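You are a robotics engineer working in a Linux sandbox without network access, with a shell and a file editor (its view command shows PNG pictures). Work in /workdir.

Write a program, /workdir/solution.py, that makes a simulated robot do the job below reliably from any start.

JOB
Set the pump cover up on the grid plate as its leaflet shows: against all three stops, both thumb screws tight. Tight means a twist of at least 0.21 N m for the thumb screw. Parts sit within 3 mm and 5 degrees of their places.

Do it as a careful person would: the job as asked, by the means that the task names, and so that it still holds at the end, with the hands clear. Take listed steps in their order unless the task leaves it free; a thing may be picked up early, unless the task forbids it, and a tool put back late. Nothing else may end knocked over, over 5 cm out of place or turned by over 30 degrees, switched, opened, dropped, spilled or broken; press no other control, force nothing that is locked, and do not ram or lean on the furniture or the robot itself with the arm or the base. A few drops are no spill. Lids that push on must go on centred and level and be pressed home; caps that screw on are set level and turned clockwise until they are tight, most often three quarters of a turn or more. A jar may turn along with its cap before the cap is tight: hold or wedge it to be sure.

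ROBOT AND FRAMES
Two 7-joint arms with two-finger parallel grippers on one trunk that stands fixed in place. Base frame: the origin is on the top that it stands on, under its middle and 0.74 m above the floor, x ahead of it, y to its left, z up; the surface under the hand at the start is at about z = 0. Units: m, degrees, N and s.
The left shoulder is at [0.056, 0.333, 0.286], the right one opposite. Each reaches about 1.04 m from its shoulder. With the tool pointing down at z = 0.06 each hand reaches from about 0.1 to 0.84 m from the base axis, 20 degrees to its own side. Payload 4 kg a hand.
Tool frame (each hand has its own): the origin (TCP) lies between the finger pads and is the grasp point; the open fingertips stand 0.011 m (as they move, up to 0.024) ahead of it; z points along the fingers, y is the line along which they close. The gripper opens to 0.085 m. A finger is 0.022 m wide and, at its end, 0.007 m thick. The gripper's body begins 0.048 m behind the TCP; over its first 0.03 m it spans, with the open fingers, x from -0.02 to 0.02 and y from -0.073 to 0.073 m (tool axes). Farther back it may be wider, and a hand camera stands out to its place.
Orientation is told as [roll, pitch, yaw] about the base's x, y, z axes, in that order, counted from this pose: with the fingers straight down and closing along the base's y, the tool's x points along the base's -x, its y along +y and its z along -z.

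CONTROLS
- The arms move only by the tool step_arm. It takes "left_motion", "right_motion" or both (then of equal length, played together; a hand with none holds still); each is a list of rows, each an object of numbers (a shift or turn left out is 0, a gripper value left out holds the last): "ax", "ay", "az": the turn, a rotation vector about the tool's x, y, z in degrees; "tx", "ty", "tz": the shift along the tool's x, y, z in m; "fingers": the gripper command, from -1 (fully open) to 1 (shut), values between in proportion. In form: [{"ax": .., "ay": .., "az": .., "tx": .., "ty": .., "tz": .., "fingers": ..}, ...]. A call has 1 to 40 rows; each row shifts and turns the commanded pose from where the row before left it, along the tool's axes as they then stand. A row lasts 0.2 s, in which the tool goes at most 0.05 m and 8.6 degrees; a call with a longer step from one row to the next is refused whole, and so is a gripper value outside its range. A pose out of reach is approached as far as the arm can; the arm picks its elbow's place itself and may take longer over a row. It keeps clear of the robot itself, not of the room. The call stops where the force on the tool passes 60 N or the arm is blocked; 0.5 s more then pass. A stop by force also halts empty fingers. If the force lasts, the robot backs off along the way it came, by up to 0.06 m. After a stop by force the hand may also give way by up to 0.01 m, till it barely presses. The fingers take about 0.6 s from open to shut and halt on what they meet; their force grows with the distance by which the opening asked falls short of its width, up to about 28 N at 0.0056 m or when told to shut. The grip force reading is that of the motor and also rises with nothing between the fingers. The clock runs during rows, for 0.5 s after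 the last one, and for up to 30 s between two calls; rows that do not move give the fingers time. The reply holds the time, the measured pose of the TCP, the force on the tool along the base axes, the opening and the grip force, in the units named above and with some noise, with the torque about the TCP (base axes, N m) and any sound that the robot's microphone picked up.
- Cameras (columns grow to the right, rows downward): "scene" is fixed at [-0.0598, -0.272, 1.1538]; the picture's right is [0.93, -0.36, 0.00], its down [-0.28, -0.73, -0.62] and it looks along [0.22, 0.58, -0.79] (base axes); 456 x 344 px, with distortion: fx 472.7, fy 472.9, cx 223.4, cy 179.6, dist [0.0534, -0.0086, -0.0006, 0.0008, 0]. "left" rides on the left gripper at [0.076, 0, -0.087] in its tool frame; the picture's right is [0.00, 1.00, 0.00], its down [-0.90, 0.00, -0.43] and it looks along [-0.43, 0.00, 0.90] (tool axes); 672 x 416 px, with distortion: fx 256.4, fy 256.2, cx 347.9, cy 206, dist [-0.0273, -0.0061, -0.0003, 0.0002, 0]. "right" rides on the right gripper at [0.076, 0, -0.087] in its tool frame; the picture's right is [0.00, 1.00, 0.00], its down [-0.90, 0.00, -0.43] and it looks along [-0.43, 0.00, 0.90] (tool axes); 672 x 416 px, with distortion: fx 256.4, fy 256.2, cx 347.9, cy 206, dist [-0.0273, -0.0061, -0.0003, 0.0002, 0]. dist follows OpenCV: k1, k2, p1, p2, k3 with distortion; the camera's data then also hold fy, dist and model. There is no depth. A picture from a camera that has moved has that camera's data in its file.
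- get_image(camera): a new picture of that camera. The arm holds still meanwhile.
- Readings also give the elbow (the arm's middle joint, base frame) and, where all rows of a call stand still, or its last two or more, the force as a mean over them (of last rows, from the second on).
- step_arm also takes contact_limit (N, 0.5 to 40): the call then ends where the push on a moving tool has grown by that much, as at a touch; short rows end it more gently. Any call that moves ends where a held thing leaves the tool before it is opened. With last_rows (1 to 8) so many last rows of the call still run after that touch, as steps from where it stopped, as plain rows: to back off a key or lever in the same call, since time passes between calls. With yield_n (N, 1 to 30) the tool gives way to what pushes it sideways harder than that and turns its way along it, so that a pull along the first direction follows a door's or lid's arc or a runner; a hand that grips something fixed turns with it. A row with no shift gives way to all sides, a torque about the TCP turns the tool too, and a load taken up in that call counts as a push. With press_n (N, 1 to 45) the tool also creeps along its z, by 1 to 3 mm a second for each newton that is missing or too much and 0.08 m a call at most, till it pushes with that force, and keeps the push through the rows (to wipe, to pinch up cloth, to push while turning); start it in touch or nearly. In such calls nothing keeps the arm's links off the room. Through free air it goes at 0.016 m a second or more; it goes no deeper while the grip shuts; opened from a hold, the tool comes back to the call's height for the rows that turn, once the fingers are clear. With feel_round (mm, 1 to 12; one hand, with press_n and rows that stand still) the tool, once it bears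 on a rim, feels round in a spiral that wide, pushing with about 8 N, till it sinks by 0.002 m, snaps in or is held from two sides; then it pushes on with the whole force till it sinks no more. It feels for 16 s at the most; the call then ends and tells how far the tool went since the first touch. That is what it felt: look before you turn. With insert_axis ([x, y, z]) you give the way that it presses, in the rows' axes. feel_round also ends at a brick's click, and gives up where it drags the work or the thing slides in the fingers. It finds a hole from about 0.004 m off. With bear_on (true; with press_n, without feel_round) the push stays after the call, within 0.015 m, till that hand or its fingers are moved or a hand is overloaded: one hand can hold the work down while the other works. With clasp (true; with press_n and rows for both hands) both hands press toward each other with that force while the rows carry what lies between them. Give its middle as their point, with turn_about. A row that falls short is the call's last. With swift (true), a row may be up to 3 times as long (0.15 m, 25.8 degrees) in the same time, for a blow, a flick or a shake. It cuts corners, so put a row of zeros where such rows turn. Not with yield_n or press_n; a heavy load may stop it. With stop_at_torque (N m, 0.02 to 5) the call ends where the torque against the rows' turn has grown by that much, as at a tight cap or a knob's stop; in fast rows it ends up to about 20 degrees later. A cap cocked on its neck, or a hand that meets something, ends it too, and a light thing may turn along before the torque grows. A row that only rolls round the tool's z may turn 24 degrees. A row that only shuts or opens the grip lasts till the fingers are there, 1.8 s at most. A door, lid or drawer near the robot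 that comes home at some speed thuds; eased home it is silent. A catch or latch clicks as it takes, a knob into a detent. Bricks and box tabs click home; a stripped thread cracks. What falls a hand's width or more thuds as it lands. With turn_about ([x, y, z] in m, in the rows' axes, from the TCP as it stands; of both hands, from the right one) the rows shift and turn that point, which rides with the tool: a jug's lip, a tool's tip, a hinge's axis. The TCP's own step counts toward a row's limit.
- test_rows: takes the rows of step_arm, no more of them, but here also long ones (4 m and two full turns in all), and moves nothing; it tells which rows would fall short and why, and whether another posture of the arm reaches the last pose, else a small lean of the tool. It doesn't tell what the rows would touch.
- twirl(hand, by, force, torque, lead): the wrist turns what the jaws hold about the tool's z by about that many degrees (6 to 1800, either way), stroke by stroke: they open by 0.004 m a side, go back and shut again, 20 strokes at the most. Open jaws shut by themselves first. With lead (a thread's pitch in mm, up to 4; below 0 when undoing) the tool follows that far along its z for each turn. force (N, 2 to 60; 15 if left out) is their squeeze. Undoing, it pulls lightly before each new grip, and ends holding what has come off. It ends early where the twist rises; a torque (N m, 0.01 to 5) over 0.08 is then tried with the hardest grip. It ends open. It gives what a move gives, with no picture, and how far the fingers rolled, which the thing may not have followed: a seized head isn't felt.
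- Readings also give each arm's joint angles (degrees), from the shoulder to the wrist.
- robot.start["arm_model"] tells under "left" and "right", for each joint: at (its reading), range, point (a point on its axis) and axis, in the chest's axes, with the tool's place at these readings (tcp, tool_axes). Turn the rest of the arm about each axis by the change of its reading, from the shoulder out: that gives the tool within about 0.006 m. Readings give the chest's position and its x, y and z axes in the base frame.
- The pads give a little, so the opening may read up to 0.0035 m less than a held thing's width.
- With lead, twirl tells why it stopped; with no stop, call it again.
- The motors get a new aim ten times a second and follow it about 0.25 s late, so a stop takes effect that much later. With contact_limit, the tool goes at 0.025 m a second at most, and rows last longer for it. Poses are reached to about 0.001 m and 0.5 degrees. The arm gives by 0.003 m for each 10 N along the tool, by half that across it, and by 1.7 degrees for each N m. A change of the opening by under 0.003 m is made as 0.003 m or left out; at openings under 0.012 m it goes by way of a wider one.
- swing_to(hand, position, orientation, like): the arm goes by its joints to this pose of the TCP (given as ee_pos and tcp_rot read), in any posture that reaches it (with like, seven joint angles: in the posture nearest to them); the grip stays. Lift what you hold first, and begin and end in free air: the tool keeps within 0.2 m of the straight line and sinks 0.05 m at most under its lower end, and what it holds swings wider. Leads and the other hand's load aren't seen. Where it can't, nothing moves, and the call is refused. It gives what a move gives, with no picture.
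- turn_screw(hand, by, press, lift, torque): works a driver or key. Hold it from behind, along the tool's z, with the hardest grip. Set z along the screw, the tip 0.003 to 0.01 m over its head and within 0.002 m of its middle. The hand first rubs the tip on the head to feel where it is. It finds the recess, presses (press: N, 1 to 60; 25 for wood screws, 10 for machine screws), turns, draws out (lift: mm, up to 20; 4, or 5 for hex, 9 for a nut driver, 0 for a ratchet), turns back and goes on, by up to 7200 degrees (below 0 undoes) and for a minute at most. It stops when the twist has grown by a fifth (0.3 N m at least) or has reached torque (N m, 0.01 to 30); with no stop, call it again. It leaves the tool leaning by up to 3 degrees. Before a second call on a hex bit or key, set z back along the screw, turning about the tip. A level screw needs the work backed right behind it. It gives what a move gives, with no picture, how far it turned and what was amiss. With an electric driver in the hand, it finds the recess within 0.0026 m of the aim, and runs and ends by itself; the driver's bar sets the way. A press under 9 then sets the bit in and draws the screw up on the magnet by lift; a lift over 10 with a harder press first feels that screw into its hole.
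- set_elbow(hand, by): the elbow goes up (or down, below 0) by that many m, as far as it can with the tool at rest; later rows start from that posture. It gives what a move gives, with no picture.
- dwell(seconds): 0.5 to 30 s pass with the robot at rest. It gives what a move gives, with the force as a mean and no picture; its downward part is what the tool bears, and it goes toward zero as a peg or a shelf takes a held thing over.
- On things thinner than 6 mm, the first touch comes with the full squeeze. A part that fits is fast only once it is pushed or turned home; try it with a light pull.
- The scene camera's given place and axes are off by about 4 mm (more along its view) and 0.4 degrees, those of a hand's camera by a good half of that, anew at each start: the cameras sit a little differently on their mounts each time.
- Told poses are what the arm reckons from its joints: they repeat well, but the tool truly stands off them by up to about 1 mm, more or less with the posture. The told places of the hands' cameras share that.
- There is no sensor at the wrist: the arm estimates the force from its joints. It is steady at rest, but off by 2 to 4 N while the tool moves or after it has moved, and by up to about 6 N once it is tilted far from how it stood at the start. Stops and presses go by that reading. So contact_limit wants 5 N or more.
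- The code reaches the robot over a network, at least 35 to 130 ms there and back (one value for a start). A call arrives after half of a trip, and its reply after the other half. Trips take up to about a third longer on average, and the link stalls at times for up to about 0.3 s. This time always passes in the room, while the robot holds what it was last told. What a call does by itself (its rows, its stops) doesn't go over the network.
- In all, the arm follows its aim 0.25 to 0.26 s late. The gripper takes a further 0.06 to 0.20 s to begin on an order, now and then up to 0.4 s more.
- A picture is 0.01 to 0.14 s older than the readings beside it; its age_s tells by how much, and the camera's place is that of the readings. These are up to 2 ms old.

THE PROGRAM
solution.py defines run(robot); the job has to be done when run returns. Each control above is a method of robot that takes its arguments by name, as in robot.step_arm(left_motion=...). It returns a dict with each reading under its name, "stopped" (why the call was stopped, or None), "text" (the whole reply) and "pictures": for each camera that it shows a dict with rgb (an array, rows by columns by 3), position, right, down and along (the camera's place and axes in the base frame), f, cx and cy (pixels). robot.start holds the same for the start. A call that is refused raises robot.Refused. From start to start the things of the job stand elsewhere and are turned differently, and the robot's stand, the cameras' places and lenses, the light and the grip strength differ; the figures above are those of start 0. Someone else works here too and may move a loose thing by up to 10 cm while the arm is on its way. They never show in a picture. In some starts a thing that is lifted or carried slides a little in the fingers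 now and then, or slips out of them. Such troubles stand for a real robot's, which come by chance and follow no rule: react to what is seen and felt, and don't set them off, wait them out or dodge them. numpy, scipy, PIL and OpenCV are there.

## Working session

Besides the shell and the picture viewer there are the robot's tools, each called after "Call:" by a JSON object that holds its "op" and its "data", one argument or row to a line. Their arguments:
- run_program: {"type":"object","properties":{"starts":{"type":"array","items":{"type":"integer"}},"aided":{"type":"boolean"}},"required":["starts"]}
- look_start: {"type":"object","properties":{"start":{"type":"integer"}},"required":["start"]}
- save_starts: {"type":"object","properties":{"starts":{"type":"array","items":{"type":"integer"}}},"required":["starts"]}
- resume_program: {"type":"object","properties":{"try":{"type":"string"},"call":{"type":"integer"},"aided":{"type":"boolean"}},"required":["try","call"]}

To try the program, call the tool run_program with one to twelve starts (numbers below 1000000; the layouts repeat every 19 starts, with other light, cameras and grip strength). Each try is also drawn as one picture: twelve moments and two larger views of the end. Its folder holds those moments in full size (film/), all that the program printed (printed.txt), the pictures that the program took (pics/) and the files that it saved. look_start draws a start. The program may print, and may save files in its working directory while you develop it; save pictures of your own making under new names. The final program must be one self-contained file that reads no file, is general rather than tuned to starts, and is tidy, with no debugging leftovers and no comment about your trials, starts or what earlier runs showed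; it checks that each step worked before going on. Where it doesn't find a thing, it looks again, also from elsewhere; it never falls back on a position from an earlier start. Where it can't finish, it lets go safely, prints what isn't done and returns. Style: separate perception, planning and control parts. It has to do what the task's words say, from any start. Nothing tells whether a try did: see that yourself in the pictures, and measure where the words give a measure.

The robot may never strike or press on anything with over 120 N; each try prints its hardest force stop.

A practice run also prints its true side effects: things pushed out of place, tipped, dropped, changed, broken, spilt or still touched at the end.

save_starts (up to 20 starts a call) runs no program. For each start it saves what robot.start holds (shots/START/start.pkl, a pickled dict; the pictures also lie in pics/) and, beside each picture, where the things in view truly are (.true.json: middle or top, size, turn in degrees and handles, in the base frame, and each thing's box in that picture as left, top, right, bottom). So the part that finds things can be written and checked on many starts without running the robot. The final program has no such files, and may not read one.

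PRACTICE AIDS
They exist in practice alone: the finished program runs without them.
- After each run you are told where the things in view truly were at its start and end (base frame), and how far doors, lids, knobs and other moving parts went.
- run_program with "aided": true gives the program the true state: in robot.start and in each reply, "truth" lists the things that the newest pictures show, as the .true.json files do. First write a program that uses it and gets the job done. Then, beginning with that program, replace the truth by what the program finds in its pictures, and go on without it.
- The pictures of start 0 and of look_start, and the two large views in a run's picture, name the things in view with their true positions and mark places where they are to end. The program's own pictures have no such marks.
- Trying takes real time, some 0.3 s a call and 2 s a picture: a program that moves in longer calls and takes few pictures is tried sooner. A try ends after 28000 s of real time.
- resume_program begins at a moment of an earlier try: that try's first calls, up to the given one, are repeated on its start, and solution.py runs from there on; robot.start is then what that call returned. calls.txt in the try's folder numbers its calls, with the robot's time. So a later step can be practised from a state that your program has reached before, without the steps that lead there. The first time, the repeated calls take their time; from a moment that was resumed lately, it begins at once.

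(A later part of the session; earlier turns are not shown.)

Call:
{"op": "run_program", "data": {
  "starts": [1,2,3,6],
  "aided": true
}}

```text
start 1: the program ran to its end; ended at 1669 s after 774 calls; force stops 0; side effects: none; picture: runs/012_start1/film.png
truly, at the start (base frame, m): blue rest middle [0.286, 0.386, 0.017], turned 88.0 degrees; blue rest middle [0.154, 0.086, 0.017], turned -24.0 degrees; blue rest middle [0.277, 0.232, 0.017], turned 100.0 degrees; red stop middle [0.197, 0.121, 0.026], turned -165.0 degrees; red stop middle [0.124, 0.218, 0.026], turned -39.0 degrees; red stop middle [0.404, 0.195, 0.026], turned 102.0 degrees; cast pump cover middle [0.475, 0.07, 0.017], turned -90.0 degrees; green heel post middle [0.231, -0.085, 0.026], turned 37.0 degrees; target tower middle [0.164, -0.196, 0.041], turned -161.0 degrees; clamp strap middle [0.487, 0.206, 0.006], turned -36.0 degrees; green heel post middle [0.431, -0.006, 0.026], turned -115.0 degrees; target tower middle [0.433, -0.095, 0.041], turned -96.0 degrees; clamp strap middle [0.494, -0.161, 0.006], turned 139.0 degrees; thumb screw middle [0.29, -0.071, 0.01], turned 76.0 degrees; thumb screw middle [0.308, -0.22, 0.01], turned 145.0 degrees; set-up leaflet middle [0.642, 0.07, 0.133], turned -90.0 degrees
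truly, at the end (base frame, m): red stop middle [0.343, 0.131, 0.029], turned -173.0 degrees; red stop middle [0.373, 0.04, 0.029], turned -83.0 degrees; red stop middle [0.374, 0.1, 0.029], turned 101.0 degrees; cast pump cover middle [0.319, 0.072, 0.053], turned -91.0 degrees; green heel post middle [0.313, -0.02, 0.029], turned 56.0 degrees; target tower middle [0.373, 0.16, 0.044], turned -150.0 degrees; clamp strap middle [0.314, 0.134, 0.05], turned 92.0 degrees; green heel post middle [0.313, 0.16, 0.029], turned -100.0 degrees; target tower middle [0.373, -0.02, 0.044], turned -90.0 degrees; clamp strap middle [0.313, 0.006, 0.05], turned -90.0 degrees; thumb screw middle [0.313, 0.13, 0.045], turned 143.0 degrees; thumb screw middle [0.313, 0.01, 0.045], turned 168.0 degrees
Setback: the rest is not in the fingers as it should be.
Setback: the right arm was stopped: stopped (right hand): the held thing left the tool; the commanded pose is now the measured one.
Setback: the thumb screw is not in the fingers as it should be.
Setback: the thumb screw is not in the fingers as it should be.
The pump cover is set up.

start 2: the program ran to its end; ended at 455 s after 217 calls; force stops 0; side effects: none; picture: runs/012_start2/film.png
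truly, at the start (base frame, m): blue rest middle [0.299, 0.755, 0.017], turned 143.0 degrees; blue rest middle [0.578, 0.691, 0.017], turned -109.0 degrees; blue rest middle [0.361, 0.741, 0.017], turned 50.0 degrees; red stop middle [0.169, 0.594, 0.008], turned 167.0 degrees; red stop middle [0.415, 0.766, 0.026], turned -36.0 degrees; red stop middle [0.429, 0.581, 0.026], turned 152.0 degrees; cast pump cover middle [0.467, 0.413, 0.017], turned -84.0 degrees; green heel post middle [0.162, 0.207, 0.026], turned -40.0 degrees; target tower middle [0.407, 0.271, 0.041], turned -175.0 degrees; clamp strap middle [0.475, 0.674, 0.006], turned 7.0 degrees; green heel post middle [0.184, 0.435, 0.026], turned 166.0 degrees; target tower middle [0.483, 0.324, 0.041], turned 104.0 degrees; clamp strap middle [0.498, 0.245, 0.006], turned 54.0 degrees; thumb screw middle [0.307, 0.31, 0.02], turned 171.0 degrees; thumb screw middle [0.293, 0.149, 0.039], turned -82.0 degrees; lamp ring middle [0.478, 0.045, 0.006], turned -90.0 degrees
truly, at the end (base frame, m): blue rest middle [0.283, 0.45, 0.02], turned -128.0 degrees; blue rest middle [0.578, 0.691, 0.017], turned -109.0 degrees; blue rest middle [0.343, 0.45, 0.02], turned -101.0 degrees; red stop middle [0.169, 0.594, 0.008], turned 167.0 degrees; red stop middle [0.415, 0.766, 0.026], turned -36.0 degrees; red stop middle [0.429, 0.581, 0.026], turned 152.0 degrees; cast pump cover middle [0.467, 0.413, 0.017], turned -84.0 degrees; green heel post middle [0.162, 0.207, 0.026], turned -40.0 degrees; target tower middle [0.407, 0.271, 0.041], turned -175.0 degrees; clamp strap middle [0.475, 0.674, 0.006], turned 7.0 degrees; green heel post middle [0.184, 0.435, 0.026], turned 166.0 degrees; target tower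 middle [0.483, 0.324, 0.041], turned 104.0 degrees; clamp strap middle [0.498, 0.245, 0.006], turned 54.0 degrees; thumb screw middle [0.307, 0.31, 0.02], turned 171.0 degrees; thumb screw middle [0.293, 0.149, 0.039], turned -82.0 degrees
Not finished: no way was found to bring the rest at hole (1, 0) into place.
Not done: the rest at hole (1, 0) is not in place.
Not done: the stop at hole (-2, 1) is not in place.
Not done: the stop at hole (-1, 2) is not in place.
Not done: the stop at hole (1, 2) is not in place.
Not done: the heel post at hole (-3, 0) is not in place.
Not done: the heel post at hole (3, 0) is not in place.
Not done: the cover at hole (0, 0) is not in place.
Not done: the strap at hole (-2, 0) is not in place.
Not done: the strap at hole (2, 0) is not in place.
Not done: the thumb screw at hole (-2, 0) is not in place.
Not done: the thumb screw at hole (2, 0) is not in place.
Not done: the tower at hole (-3, 2) is not in place.
Not done: the tower at hole (3, 2) is not in place.
Not done: the thumb screw at hole (-2, 0) is not tight.
Not done: the thumb screw at hole (2, 0) is not tight.

start 3: the program ran to its end; ended at 1299 s after 589 calls; force stops 0; side effects: none; picture: runs/012_start3/film.png
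truly, at the start (base frame, m): blue rest middle [0.358, 0.2, 0.017], turned -170.0 degrees; blue rest middle [0.178, 0.366, 0.017], turned -1.0 degrees; blue rest middle [0.492, 0.26, 0.017], turned 35.0 degrees; red stop middle [0.202, 0.176, 0.026], turned 119.0 degrees; red stop middle [0.32, 0.399, 0.026], turned 91.0 degrees; red stop middle [0.395, 0.212, 0.026], turned 146.0 degrees; cast pump cover middle [0.484, 0.075, 0.017], turned -94.0 degrees; green heel post middle [0.195, -0.218, 0.026], turned -178.0 degrees; target tower middle [0.369, -0.073, 0.041], turned -32.0 degrees; clamp strap middle [0.468, 0.335, 0.006], turned 104.0 degrees; green heel post middle [0.42, -0.04, 0.026], turned -48.0 degrees; target tower middle [0.21, -0.079, 0.041], turned 159.0 degrees; clamp strap middle [0.443, 0.189, 0.006], turned 72.0 degrees; thumb screw middle [0.323, -0.122, 0.039], turned -90.0 degrees; thumb screw middle [0.401, -0.243, 0.01], turned 5.0 degrees; rest and stop holder middle [0.323, 0.29, 0.01], turned -90.0 degrees
truly, at the end (base frame, m): red stop middle [0.343, 0.131, 0.029], turned 103.0 degrees; red stop middle [0.374, 0.04, 0.029], turned 106.0 degrees; red stop middle [0.374, 0.1, 0.029], turned 123.0 degrees; cast pump cover middle [0.319, 0.071, 0.053], turned -90.0 degrees; green heel post middle [0.313, -0.02, 0.029], turned -163.0 degrees; target tower middle [0.373, -0.02, 0.044], turned -29.0 degrees; clamp strap middle [0.313, 0.006, 0.05], turned -90.0 degrees; green heel post middle [0.313, 0.16, 0.029], turned -99.0 degrees; target tower middle [0.373, 0.16, 0.044], turned -150.0 degrees; clamp strap middle [0.313, 0.134, 0.05], turned 90.0 degrees; thumb screw middle [0.313, 0.13, 0.045], turned -131.0 degrees; thumb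 screw middle [0.313, 0.01, 0.045], turned -2.0 degrees
Setback: the rest is not in the fingers as it should be.
solution.py:2175: UserWarning: Gimbal lock detected. Setting third angle to zero since it is not possible to uniquely determine all angles.
  self.travel_to(arm, parking_postures(self.space(arm), arm.posture))
solution.py:2168: UserWarning: Gimbal lock detected. Setting third angle to zero since it is not possible to uniquely determine all angles.
  arm.swing(leg)
solution.py:2098: UserWarning: Gimbal lock detected. Setting third angle to zero since it is not possible to uniquely determine all angles.
  return self.swing(posture, splits - 1)
Setback: the left arm was stopped: stopped (left hand): the arm was blocked (upper arm on something outside); the commanded pose is now the measured one.
The pump cover is set up.

start 6: the program ran to its end; ended at 863 s after 433 calls; force stops 0; side effects: none; picture: runs/012_start6/film.png
truly, at the start (base frame, m): blue rest middle [0.472, 0.658, 0.017], turned -54.0 degrees; blue rest middle [0.343, 0.758, 0.017], turned 31.0 degrees; blue rest middle [0.446, 0.501, 0.017], turned -144.0 degrees; red stop middle [0.101, 0.621, 0.026], turned 153.0 degrees; red stop middle [0.451, 0.551, 0.008], turned 169.0 degrees; cast pump cover middle [0.479, 0.364, 0.017], turned -89.0 degrees; green heel post middle [0.414, 0.304, 0.009], turned -131.0 degrees; target tower middle [0.23, 0.188, 0.041], turned 56.0 degrees; clamp strap middle [0.45, 0.46, 0.006], turned 177.0 degrees; green heel post middle [0.449, 0.229, 0.009], turned -133.0 degrees; target tower middle [0.202, 0.133, 0.041], turned 37.0 degrees; clamp strap middle [0.48, 0.171, 0.006], turned 48.0 degrees; thumb screw middle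 [0.291, 0.275, 0.01], turned 110.0 degrees; thumb screw middle [0.336, 0.17, 0.039], turned -91.0 degrees; camera lens middle [0.323, 0.015, 0.021], turned -90.0 degrees; camera lens middle [0.323, 0.077, 0.021], turned -90.0 degrees
truly, at the end (base frame, m): blue rest middle [0.343, 0.45, 0.02], turned -71.0 degrees; blue rest middle [0.283, 0.45, 0.02], turned 158.0 degrees; blue rest middle [0.313, 0.39, 0.02], turned -3.0 degrees; red stop middle [0.343, 0.48, 0.029], turned 48.0 degrees; red stop middle [0.373, 0.45, 0.029], turned 157.0 degrees; red stop middle [0.606, 0.778, 0.008], turned -112.0 degrees; cast pump cover middle [0.479, 0.364, 0.017], turned -89.0 degrees; green heel post middle [0.414, 0.304, 0.009], turned -131.0 degrees; target tower middle [0.23, 0.188, 0.041], turned 56.0 degrees; clamp strap middle [0.45, 0.46, 0.006], turned 177.0 degrees; green heel post middle [0.449, 0.229, 0.009], turned -133.0 degrees; target tower middle [0.202, 0.133, 0.041], turned 37.0 degrees; clamp strap middle [0.48, 0.171, 0.006], turned 48.0 degrees; thumb screw middle [0.291, 0.275, 0.01], turned 110.0 degrees; thumb screw middle [0.336, 0.17, 0.039], turned -91.0 degrees
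Setback: the left arm was stopped: stopped (left hand): the held thing left the tool; the commanded pose is now the measured one.
Not finished: no way was found to bring the stop at hole (1, 2) into place.
Not done: the stop at hole (1, 2) is not in place.
Not done: the heel post at hole (-3, 0) is not in place.
Not done: the heel post at hole (3, 0) is not in place.
Not done: the cover at hole (0, 0) is not in place.
Not done: the strap at hole (-2, 0) is not in place.
Not done: the strap at hole (2, 0) is not in place.
Not done: the thumb screw at hole (-2, 0) is not in place.
Not done: the thumb screw at hole (2, 0) is not in place.
Not done: the tower at hole (-3, 2) is not in place.
Not done: the tower at hole (3, 2) is not in place.
Not done: the thumb screw at hole (-2, 0) is not tight.
Not done: the thumb screw at hole (2, 0) is not tight.
```

```bash
cd /workdir && ls && wc -l src/*.py && cat build.sh
```

```text
__pycache__
build.sh
dev.py
ed.py
exp
ih.py
ih_011_start1.pkl
ih_011_start3.pkl
kin0.py
lib0.py
ortho0.py
pics
rs.py
runs
shots
solution.py
src
src_011
start0
t.py
t1.py
t2.py
t3.py
t4.py
t5.py
t6.py
t7.py
t8.py
t9.py
tri0.py
tv.py
v
   110 src/00_head.py
   168 src/10_kit.py
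   288 src/20_view.py
   379 src/22_parts.py
    60 src/24_clutter.py
   147 src/26_bench.py
   175 src/30_arm.py
   138 src/32_room.py
   131 src/34_views.py
   133 src/36_holds.py
   248 src/38_moves.py
   218 src/40_arm.py
   128 src/50_look.py
   146 src/52_hand.py
   153 src/54_job.py
  2622 total
#!/bin/bash
cd /workdir
cat src/*.py "$@" > solution.py
```

```bash
cd /workdir && cat src/00_head.py src/10_kit.py src/20_view.py
```

```text
"""Sets the pump cover up on the grid plate, as its leaflet shows."""
import copy
import itertools
from collections import Counter
from contextlib import suppress
from dataclasses import dataclass, replace
from functools import cached_property, lru_cache

import cv2
import numpy as np
from scipy import ndimage
from scipy.optimize import least_squares
from scipy.spatial import ConvexHull
from scipy.spatial.transform import Rotation

# ======================================================================================
# Geometry
# ======================================================================================

UP = np.array([0.0, 0.0, 1.0])
TOOL_DOWN = np.diag([-1.0, 1.0, -1.0])


def unit(v):
    v = np.asarray(v, float)
    return v / np.maximum(np.linalg.norm(v, axis=-1, keepdims=True), 1e-12)


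def rotation(vector):
    return Rotation.from_rotvec(vector).as_matrix()


def rotation_vector(matrix):
    return Rotation.from_matrix(matrix).as_rotvec()


def turn_about(axis, angle):
    """Rotations about the coordinate axis with that index, for an array of angles."""
    angle = np.asarray(angle, float)
    i, j = (axis + 1) % 3, (axis + 2) % 3
    matrix = np.zeros(angle.shape + (3, 3))
    matrix[..., axis, axis] = 1.0
    matrix[..., i, i] = matrix[..., j, j] = np.cos(angle)
    matrix[..., j, i] = np.sin(angle)
    matrix[..., i, j] = -np.sin(angle)
    return matrix


def wrap(angle, period=2 * np.pi):
    return (angle + period / 2) % period - period / 2


def angle_between(a, b):
    return float(np.arccos(np.clip(unit(a) @ unit(b), -1.0, 1.0)))


def ramp(x, low, high):
    """0 at low and beyond it, 1 at high and beyond it."""
    return np.clip((x - low) / (high - low), 0, 1)


def box_skin(low, high, spacing):
    """Points on the faces of a box."""
    ticks = [np.linspace(a, b, int(np.ceil((b - a) / spacing)) + 1) for a, b in zip(low, high)]
    points = np.stack(np.meshgrid(*ticks), -1).reshape(-1, 3)
    return points[(np.isclose(points, low) | np.isclose(points, high)).any(1)]


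@dataclass(frozen=True, eq=False)
class Pose:
    """A place and an orientation; `a * b` chains poses and `a(points)` carries points."""
    p: np.ndarray
    R: np.ndarray

    def __mul__(self, other):
        return Pose(self.p + self.R @ other.p, self.R @ other.R)

    def __call__(self, points):
        return np.asarray(points, float) @ self.R.T + self.p

    def inverse(self):
        return Pose(-self.R.T @ self.p, self.R.T)

    def shifted(self, by):
        return Pose(self.p + by, self.R)

    def nudged(self, twist):
        """Shifted by the first three numbers, and turned about its place by the last three."""
        return Pose(self.p + twist[:3], rotation(twist[3:6]) @ self.R)

    @property
    def axis(self):
        return self.R[:, 2]

    @property
    def yaw(self):
        return float(np.arctan2(self.R[1, 0], self.R[0, 0]))


def level_pose(x, y, z, yaw=0.0):
    return Pose(np.array([x, y, z], float), turn_about(2, yaw))


ORIGIN = level_pose(0, 0, 0)


def tool_turn(yaw, lean=0.0):
    """The tool pointing down; a lean above zero tips it about its y with the camera up."""
    return turn_about(2, yaw) @ TOOL_DOWN @ turn_about(1, lean)


# ======================================================================================
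# The kit and its leaflet. Lengths are in metres, but shapes are given in millimetres.
# The plate's frame lies at its middle hole, on its top, with x to the right and y away from
# the yellow stripe. A round part's frame lies at its lower tip, with z along it.
# ======================================================================================

MM = 0.001
PITCH = 0.030
PLATE_TOP = 0.016
GRID = [(u, v) for u in range(-3, 4) for v in range(-2, 3)]
INSERTS = [(-2, 0), (2, 0)]
HOLE_RADIUS = 0.004
PEG_LENGTH = 0.013


def hole_point(hole):
    return np.array([hole[0] * PITCH, hole[1] * PITCH, 0.0])


GRID_POINTS = np.array([hole_point(hole) for hole in GRID])


def lathe(*rings, at=(0, 0), sides=32):
    """The corners of a convex solid made of rings, each given as (height, radius)."""
    turn = np.arange(sides) * 2 * np.pi / sides
    return MM * np.concatenate([
        np.column_stack([at[0] + r * np.cos(turn), at[1] + r * np.sin(turn), np.full(sides, z)])
        for z, r in rings])


def slab(xs, ys, zs, rounding):
    """The corners of a block whose upright edges are rounded."""
    return np.concatenate([
        lathe((zs[0], rounding), (zs[1], rounding), at=(x, y), sides=12)
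        for x in (xs[0] + rounding, xs[1] - rounding) for y in (ys[0] + rounding, ys[1] - rounding)])


@dataclass(frozen=True, eq=False)
class Kind:
    """One sort of part: its convex pieces in its own paint and in bare metal, and its holes."""
    name: str
    paint: str
    painted: list
    bare: list = ()
    holes: list = ()        # (x, y, z, radius) of each mouth
    flat: bool = False      # lies on its face; all others are round
    lying: float = 90.0     # its tilt when it lies on the bench
    facets: int = 0         # turns about z that look the same; 0 for any

    @property
    def pieces(self):
        return [*self.painted, *self.bare]

    @cached_property
    def corners(self):
        return np.concatenate(self.pieces)

    @cached_property
    def middle(self):
        """The middle of its painted bulk."""
        hulls = [ConvexHull(piece) for piece in self.painted]
        return np.average([(h.min_bound + h.max_bound) / 2 for h in hulls], 0, [h.volume for h in hulls])

    @cached_property
    def planes(self):
        """For each piece, the planes of its faces."""
        return [np.unique(ConvexHull(piece).equations.round(6), axis=0) for piece in self.pieces]

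    @cached_property
    def skin(self):
        """Points spread closely over its surface."""
        points = []
        for piece, planes in zip(self.pieces, self.planes):
            inner = piece.mean(0)
            rays = box_skin(piece.min(0), piece.max(0), 0.0014) - inner
            reach = rays @ planes[:, :3].T / -(planes[:, 3] + planes[:, :3] @ inner)
            points.append(inner + rays / reach.max(1, keepdims=True))
        return np.concatenate(points)

    def some_skin(self, count):
        return self.skin[np.random.default_rng(0).permutation(len(self.skin))[:count]]


PEG = lathe((0, 3.1), (0.7, 3.7), (13, 3.7))
REST = Kind("rest", "blue", [lathe((13, 9.8), (32, 9.8), (33, 8.8))], [PEG])
STOP = Kind("stop", "red", [lathe((13, 7.9), (48.2, 7.9), (51, 5.1))], [PEG])
POST = Kind("heel post", "green", [lathe((13, 8.9), (40.3, 8.9), (41, 8.2))],
            [PEG, lathe((41, 3.7), (50.5, 3.7), (52, 2.4))])
TOWER = Kind("tower", "black", [lathe((13, 7.9), (17, 7.9)), lathe((17, 4.9), (55, 4.9)),
                                lathe((54.5, 8), (59.5, 15), (75, 15), (81, 8), sides=6)],
             [PEG], lying=84.0, facets=6)
SCREW = Kind("thumb screw", "gold", [lathe((46, 7.9), (57, 7.9)), lathe((57, 14), (68.2, 14), (69, 13.4))],
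             [lathe((0, 2.8), (1, 3.6), (46, 3.8))], lying=80.0)
STRAP = Kind("strap", "orange", [slab((-31.8, 39.9), (-10, 10), (0, 11.8), 2)],
             holes=[(0, 0, 12, 4.5), (30, 0, 12, 4)], flat=True, facets=1)
COVER = Kind("cover", "grey", [slab((-51, 51), (-41.6, 51.4), (0, 8.5), 7.5), lathe((8, 17), (34, 16.5)),
                               lathe((8, 9), (17, 9), at=(25.8, -28))],
             holes=[(0, 0, 33.6, 9.2), (25.8, -28, 17, 5)]
             + [(x, y, 8.5, 2.8) for x in (-43, 43) for y in (-33.75, 43.3)], flat=True, facets=1)
PLATE = Kind("plate", "grey", [slab((-110, 110), (-80, 80), (-16, 0), 4),
                               slab((-135, 135), (-12, 12), (-16, -8), 1)], flat=True, facets=1)
HOLDERS = [Kind("holder", "grey", [slab((-48, 48), (-85, 85), (0, top), 5)], flat=True, facets=2,
                holes=[(x, y, top, 4) for x in (-28, 28) for y in (-62, 0, 62)]) for top in (20, 24)]
COUNTS = {REST: 3, STOP: 3, POST: 2, COVER: 1, STRAP: 2, SCREW: 2, TOWER: 2}


@dataclass(eq=False)
class Part:
    kind: Kind
    pose: Pose

    @property
    def middle(self):
        return self.pose(self.kind.middle)

    @property
    def pieces(self):
        return [self.pose(piece) for piece in self.kind.pieces]

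    def gaps(self, points):
        """About how far points lie from each piece; below zero, how deep in it."""
        local = self.pose.inverse()(points)
        return np.array([(local @ planes[:, :3].T + planes[:, 3]).max(-1) for planes in self.kind.planes])

    def covers(self, points, gap):
        """Which points lie within about that gap of the part."""
        return self.gaps(points).min(0) < gap

    def lies_under(self, other, gap):
        """Whether the other part is in the way of lifting this one."""
        points = other.pose(other.kind.some_skin(300))
        points = points[np.linalg.norm((points - self.middle)[:, :2], axis=1) < 0.08]
        return bool(self.covers(points - np.arange(0.005, 0.09, 0.005)[:, None, None] * UP, gap).any())


@dataclass(frozen=True, eq=False)
class Seat:
    """Where a part belongs, in the plate's frame."""
    kind: Kind
    hole: tuple
    height: float = -PEG_LENGTH
    yaw: float = 0.0
    play: float = 0.003

    def __str__(self):
        return f"{self.kind.name} at hole {self.hole}"

    @property
    def pose(self):
        return level_pose(*hole_point(self.hole)[:2], self.height, self.yaw)


REST_TOP, POST_SHOULDER, SCREW_TRAVEL = 0.020, 0.028, 0.006
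LEAFLET = ([Seat(REST, hole) for hole in ((-1, 1), (-1, -1), (1, 0))]
           + [Seat(STOP, hole) for hole in ((-2, 1), (-1, 2), (1, 2))]
           + [Seat(POST, hole) for hole in ((-3, 0), (3, 0))]
           + [Seat(COVER, (0, 0), REST_TOP)]
           + [Seat(STRAP, hole, POST_SHOULDER, yaw, 0.002) for hole, yaw in zip(INSERTS, (np.pi, 0.0))]
           + [Seat(SCREW, hole, 0.0) for hole in INSERTS]
           + [Seat(TOWER, hole) for hole in ((-3, 2), (3, 2))])
COVER_SEAT, = (seat for seat in LEAFLET if seat.kind is COVER)
SCREW_SEATS = [seat for seat in LEAFLET if seat.kind is SCREW]
# Where each stop meets the cover: the point on the cover, the way to the stop, and the gap
# that is left there between a cover and a stop that both stand exactly over their holes.
STOP_CONTACTS = [((-.0515, .03, 0), (-1, 0, 0), .0005), ((-.03, .0518, 0), (0, 1, 0), .0002),
                 ((.03, .0518, 0), (0, 1, 0), .0002)]
SPARE_HOLES = [(-3, -2), (3, -2), (-2, -2), (2, -2), (0, -2)]

# ======================================================================================
# Perception: pictures
# ======================================================================================

class Lens:
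    """Maps points in a camera's own frame to pixels and back."""

    def __init__(self, picture):
        self.focal = np.array([picture["f"], picture.get("fy", picture["f"])])
        self.centre = np.array([picture["cx"], picture["cy"]])
        self.dist = np.array(picture.get("dist", np.zeros(5)), float)
        self.shape = picture["rgb"].shape[:2]

    def pixels(self, local):
        x, y = np.moveaxis(local[..., :2] / np.maximum(local[..., 2:], 1e-4), -1, 0)
        k1, k2, p1, p2, k3 = self.dist
        r2 = np.minimum(x * x + y * y, 3.0)
        gain = 1 + r2 * (k1 + r2 * (k2 + r2 * k3))
        bent = np.stack([x * gain + 2 * p1 * x * y + p2 * (r2 + 2 * x * x),
                         y * gain + 2 * p2 * x * y + p1 * (r2 + 2 * y * y)], -1)
        return np.clip(bent * self.focal + self.centre, -5000, 5000)

    def rays(self, pixels):
        pixels = np.asarray(pixels, float)
        local = np.concatenate([(pixels - self.centre) / self.focal, np.ones_like(pixels[..., :1])], -1)
        for _ in range(5):
            local[..., :2] += (pixels - self.pixels(local)) / self.focal
        return unit(local)

    def cover(self, solids):
        """The pixels that convex solids, given as points in the camera's frame, cover."""
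        mask = np.zeros(self.shape, np.uint8)
        for points in solids:
            points = points[points[:, 2] > 0.01]
            if len(points) > 2:
                cv2.fillConvexPoly(mask, cv2.convexHull(np.round(self.pixels(points)).astype(np.int32)), 1)
        return mask


def sample(image, pixels, method=cv2.INTER_LINEAR):
    """The image between its pixels; zero outside it."""
    flat = np.asarray(pixels, np.float32).reshape(-1, 2)
    count = len(flat)
    padded = np.zeros((-(-max(count, 1) // 512) * 512, 2), np.float32)
    padded[:count] = flat
    values = cv2.remap(image, padded.reshape(-1, 512, 2), None, method)
    return values.reshape(len(padded), -1)[:count].reshape(np.shape(pixels)[:-1] + image.shape[2:])


class Camera:
    """A camera's lens and, for a hand's camera, how it sits on the tool."""

    def __init__(self, picture):
        self.lens = Lens(picture)
        self.mount = CAMERA_IN_TOOL
        self.white = np.array([0.97, 1.0, 1.06], np.float32)
        self.masks = {}

    def beside_hand(self, opening):
        """The pixels that the gripper leaves free at this opening."""
        key = round(opening / 0.002)
        if key not in self.masks:
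            into = CAMERA_IN_TOOL.inverse()
            hand = self.lens.cover(into(box_skin(*box, 0.01)) for box in hand_boxes(key * 0.002)[:7])
            self.masks[key] = 1 - cv2.dilate(hand, np.ones((15, 15), np.uint8))
        return self.masks[key]


PAINTS = ["unseen", "other", "bench", "grey", "black", "red", "blue", "green", "orange", "gold"]


class View:
    """One picture with the place it was taken from."""

    def __init__(self, camera, picture, tool=None, opening=None):
        self.camera, self.lens, self.tool = camera, camera.lens, tool
        axes = np.column_stack([picture["right"], picture["down"], picture["along"]])
        self.told = Pose(np.array(picture["position"], float), Rotation.from_matrix(axes).as_matrix())
        self.rgb = np.asarray(picture["rgb"], np.uint8)
        self.free = np.ones(self.lens.shape, np.uint8) if tool is None else camera.beside_hand(opening)

    @property
    def pose(self):
        return self.told if self.tool is None else self.tool * self.camera.mount

    def with_free(self, free):
        """The same view with another set of usable pixels."""
        view = copy.copy(self)
        view.paints, view.free = self.paints, free
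        return view

    def moved(self, by):
        """The same picture, taken to come from a place that this pose carries the camera to."""
        view = self.with_free(self.free)
        view.tool = by * self.tool
        return view

    def covered(self, pieces):
        """The pixels that convex pieces cover, with a rim round them."""
        into = self.pose.inverse()
        return cv2.dilate(self.lens.cover(into(piece) for piece in pieces), np.ones((5, 5), np.uint8))

    def facing(self, part, things):
        """The same view, leaving out those of the things that stand in front of a part."""
        points = part.pose(part.kind.some_skin(120))
        points = points[part.gaps(points)[:len(part.kind.painted)].min(0) < 1e-4]
        lines = points + unit(self.pose.p - points) * np.arange(0.004, 0.13, 0.004)[:, None, None]
        near = [thing for thing in things if thing is not part and np.linalg.norm(thing.middle - part.middle) < 0.2]
        screens = [piece for thing in near for piece, gaps in zip(thing.pieces, thing.gaps(lines)) if gaps.min() < -0.001]
        return self.with_free(self.free & (1 - self.covered(screens)))

    def pixels(self, points):
        return self.lens.pixels(self.pose.inverse()(points))

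    def rays(self, pixels):
        return self.lens.rays(pixels) @ self.pose.R.T

    def sees(self, points):
        return sample(self.free, self.pixels(points)) > 0

    def scale(self, point):
        """Pixels for each metre, at this point."""
        return self.lens.focal[0] / max(self.pose.inverse()(point)[2], 0.02)

    @cached_property
    def paints(self):
        """For each paint, how much each pixel looks like it, from 0 to 255."""
        red, green, blue = cv2.split(
            (cv2.GaussianBlur(self.rgb.astype(np.float32), (0, 0), 0.6) + 8) / self.camera.white)
        a, b = np.log(red / green), np.log(blue / green)
        light = np.maximum(np.maximum(red, green), blue) / np.percentile(green[self.free > 0], 80)
        hue = (red - green) / np.maximum(red - blue, 1)
        lit, warm = ramp(light, .25, .4), ramp(-b, .4, .8) * ramp(light, .2, .35)
        plain = ramp(np.maximum(np.abs(a), np.abs(b)), .7, .45)
        paints = {
            "red": ramp(a, .55, 1.0) * ramp(hue, .6, .75),
            "blue": ramp(b - a, .5, 1.0) * ramp(b, .1, .3),
            "green": ramp(np.minimum(-a, -b), .12, .4),
            "orange": warm * ramp(hue, .33, .37) * ramp(hue, .65, .55),
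            "gold": warm * ramp(hue, .22, .26) * ramp(hue, .385, .345),
            "black": ramp(light, .5, .3) * plain,
            "grey": ramp(np.abs(b - a), .16, .1) * ramp(np.abs(a), .2, .1) * lit,
            "bench": np.maximum(ramp(a - b, .1, .16) * ramp(a - b, .55, .45) * ramp(a, -.08, -.02) * lit,
                                warm * ramp(hue, .255, .225) * ramp(hue, 0, .05))}
        paints["bench"][self.rgb.min(-1) > 232] = 1
        return {name: (255 * paint).astype(np.uint8) for name, paint in paints.items()}

    @cached_property
    def labels(self):
        """Each pixel's paint as an index into PAINTS."""
        stack = np.stack([self.paints.get(name, np.full(self.lens.shape, 100, np.uint8)) for name in PAINTS[1:]])
        return (stack.argmax(0) + 1).astype(np.uint8) * self.free


def flat_grid(xs, ys, z):
    return np.stack([*np.meshgrid(xs, ys, indexing="ij"), np.full((len(xs), len(ys)), z)], -1)


# ======================================================================================
# Perception: the grid plate
# ======================================================================================

BETWEEN_HOLES = np.array([hole_point((u + .5, v + .5)) for u in range(-3, 3) for v in range(-2, 2)])


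def find_plate(views, cell=0.002):
    """The plate's rough pose from its pattern of holes and its stripe, or None."""
    xs, ys = np.arange(0.0, 0.85, cell), np.arange(-0.8, 0.8, cell)
    ground = flat_grid(xs, ys, PLATE_TOP)
    holes, yellow, weight = np.zeros((3,) + ground.shape[:2], np.float32)
    for view in views:
        light = np.log(sample(view.rgb, view.pixels(ground)).astype(np.float32) + 12)
        near = np.linalg.norm(ground - view.pose.p, axis=-1) * 256 / view.lens.focal[0]
        trust = view.sees(ground) * np.clip(0.4 / near, 0, 1) ** 3
        green = light[..., 1]
        warmth = green - light[..., 2]
        holes += trust * np.clip(cv2.GaussianBlur(green, (0, 0), 4) - cv2.GaussianBlur(green, (0, 0), 1.2), -.15, .3)
        yellow += trust * np.clip(cv2.GaussianBlur(warmth, (0, 0), 1) - cv2.GaussianBlur(warmth, (0, 0), 6), -.1, .3)
        weight += trust
    holes, yellow = holes / (weight + 0.2), yellow / (weight + 0.2)
    stripe = np.array([(u, -0.0735, 0) for u in np.linspace(-.09, .09, 13)])
    reach = int(0.125 / cell)

    def response(image, points, yaw):
        kernel = np.zeros((2 * reach + 1,) * 2, np.float32)
        cells = np.round(points @ turn_about(2, yaw).T / cell).astype(int) + reach
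        kernel[cells[:, 0], cells[:, 1]] = 1 / len(points)
        return cv2.filter2D(image, -1, kernel, borderType=cv2.BORDER_CONSTANT)

    best, plate = 0.1, None
    for yaw in np.radians(np.arange(-180, 1, 2.5)):
        score = (response(holes, GRID_POINTS, yaw) - response(np.maximum(holes, 0), BETWEEN_HOLES, yaw)
                 + 0.4 * response(yellow, stripe, yaw))
        i, j = np.unravel_index(score.argmax(), score.shape)
        if score[i, j] > best:
            best, plate = score[i, j], level_pose(xs[i], ys[j], PLATE_TOP, yaw)
    return plate


def measure_hole(view, centre, R, radius=HOLE_RADIUS, search=0.005, surround=0.0025):
    """The middle of the dark round hole near this point of a face with the frame R, or None."""
    cell = 0.0004
    ticks = np.arange(-(radius + search + surround), radius + search + surround, cell)
    patch = flat_grid(ticks, ticks, 0.0)
    pixels = view.pixels(centre + patch @ R.T)
    light = sample(view.rgb, pixels)[..., :2].mean(-1, dtype=np.float32)
    soft = cv2.GaussianBlur(light, (0, 0), 0.6 * radius / cell)
    soft[np.linalg.norm(patch, axis=-1) > search] = np.inf
    middle = patch[np.unravel_index(soft.argmin(), soft.shape)]
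    for _ in range(3):
        apart = np.linalg.norm(patch - middle, axis=-1)
        ring = light[(apart > radius + 0.6 * surround) & (apart < radius + 1.4 * surround)]
        level, core = np.median(ring), np.median(light[apart < radius / 2])
        if core > 0.65 * level or level < 25:
            return None
        dark = np.clip((0.65 * level + 0.35 * core - light) / (level - core) * 4 + 0.5, 0, 1)
        dark *= apart < radius + 0.7 * surround
        middle = (patch * dark[..., None]).sum((0, 1)) / dark.sum()
    size = np.sqrt(dark.sum() / np.pi) * cell
    plain = np.abs(ring - level).max() < 0.45 * (level - core)
    inside = sample(view.free, pixels[apart < radius + 1.4 * surround]).all()
    if plain and inside and 0.8 * radius < size < 1.25 * radius:
        return centre + R @ middle
    return None


def measure_grid(view, plate, search=0.005):
    """The plate's holes that show plainly in a view: their points on the plate, and their pixels."""
    points, pixels = [], []
    for hole, point in zip(GRID, GRID_POINTS):
        centre = plate(point)
        line = view.pose.p - centre
        if hole not in INSERTS and view.sees(centre) and view.scale(centre) > 550 and unit(line)[2] > 0.6:
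            found = measure_hole(view, centre, plate.R, search=search)
            if found is not None:
                points.append(point)
                pixels.append(view.pixels(found))
    return np.array(points).reshape(-1, 3), np.array(pixels).reshape(-1, 2)


def plate_colour(views, plate):
    """How the grey plate looks to the camera that took these views."""
    colours = np.concatenate([sample(view.rgb, view.pixels(plate(BETWEEN_HOLES)))[view.sees(plate(BETWEEN_HOLES))]
                              for view in views]).astype(np.float32) + 8
    return np.median(colours / colours[:, 1:2], 0)


def calibrate(sightings, plate):
    """A hand camera's mount and the plate's pose, from (view, points, pixels) of its holes."""
    count = len(sightings)
    owner = np.concatenate([np.full(len(points), i) for i, (_, points, _) in enumerate(sightings)])
    points, pixels = (np.concatenate([sighting[k] for sighting in sightings]) for k in (1, 2))
    tool_p = np.array([view.tool.p for view, _, _ in sightings])
    tool_R = np.array([view.tool.R for view, _, _ in sightings])
    lens = sightings[0][0].lens
    plate = level_pose(*plate.p[:2], PLATE_TOP, plate.yaw)
    spread = np.concatenate([[.003] * 3, [.005] * 3, [.02, .02, .0006, .05],
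                             np.tile([.0003] * 3 + [.001] * 3, count)])

    def unpack(x):
        x = x * spread
        return (CAMERA_IN_TOOL.nudged(x[:6]), plate.nudged(np.r_[x[6:9], 0, 0, x[9]]), x[10:].reshape(-1, 6))

    def residuals(x):
        mount, placed, play = unpack(x)
        offsets = placed(points) - (tool_p + play[:, :3])[owner]
        in_tool = np.einsum("ni,nij->nj", offsets, (rotation(play[:, 3:]) @ tool_R)[owner])
        errors = (lens.pixels(mount.inverse()(in_tool)) - pixels).ravel() / 0.25
        return np.concatenate([errors / (1 + (errors / 3) ** 2) ** 0.25, x])

    return unpack(least_squares(residuals, np.zeros(len(spread)), max_nfev=30).x)[:2]


def relocate_plate(view, plate):
    """The plate's pose as this one view has it, which leaves out the arm's errors in that posture."""
    points, pixels = measure_grid(view, plate, search=0.003)
    if len(points) < 3:
        return plate

    def moved(x):
        return plate.nudged(np.r_[x[:3] * [.001, .001, .0005], 0, 0, x[3] * .002])

    def residuals(x):
        return np.concatenate([(view.pixels(moved(x)(points)) - pixels).ravel() / 0.4, x])

    return moved(least_squares(residuals, np.zeros(4), loss="soft_l1").x)
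```

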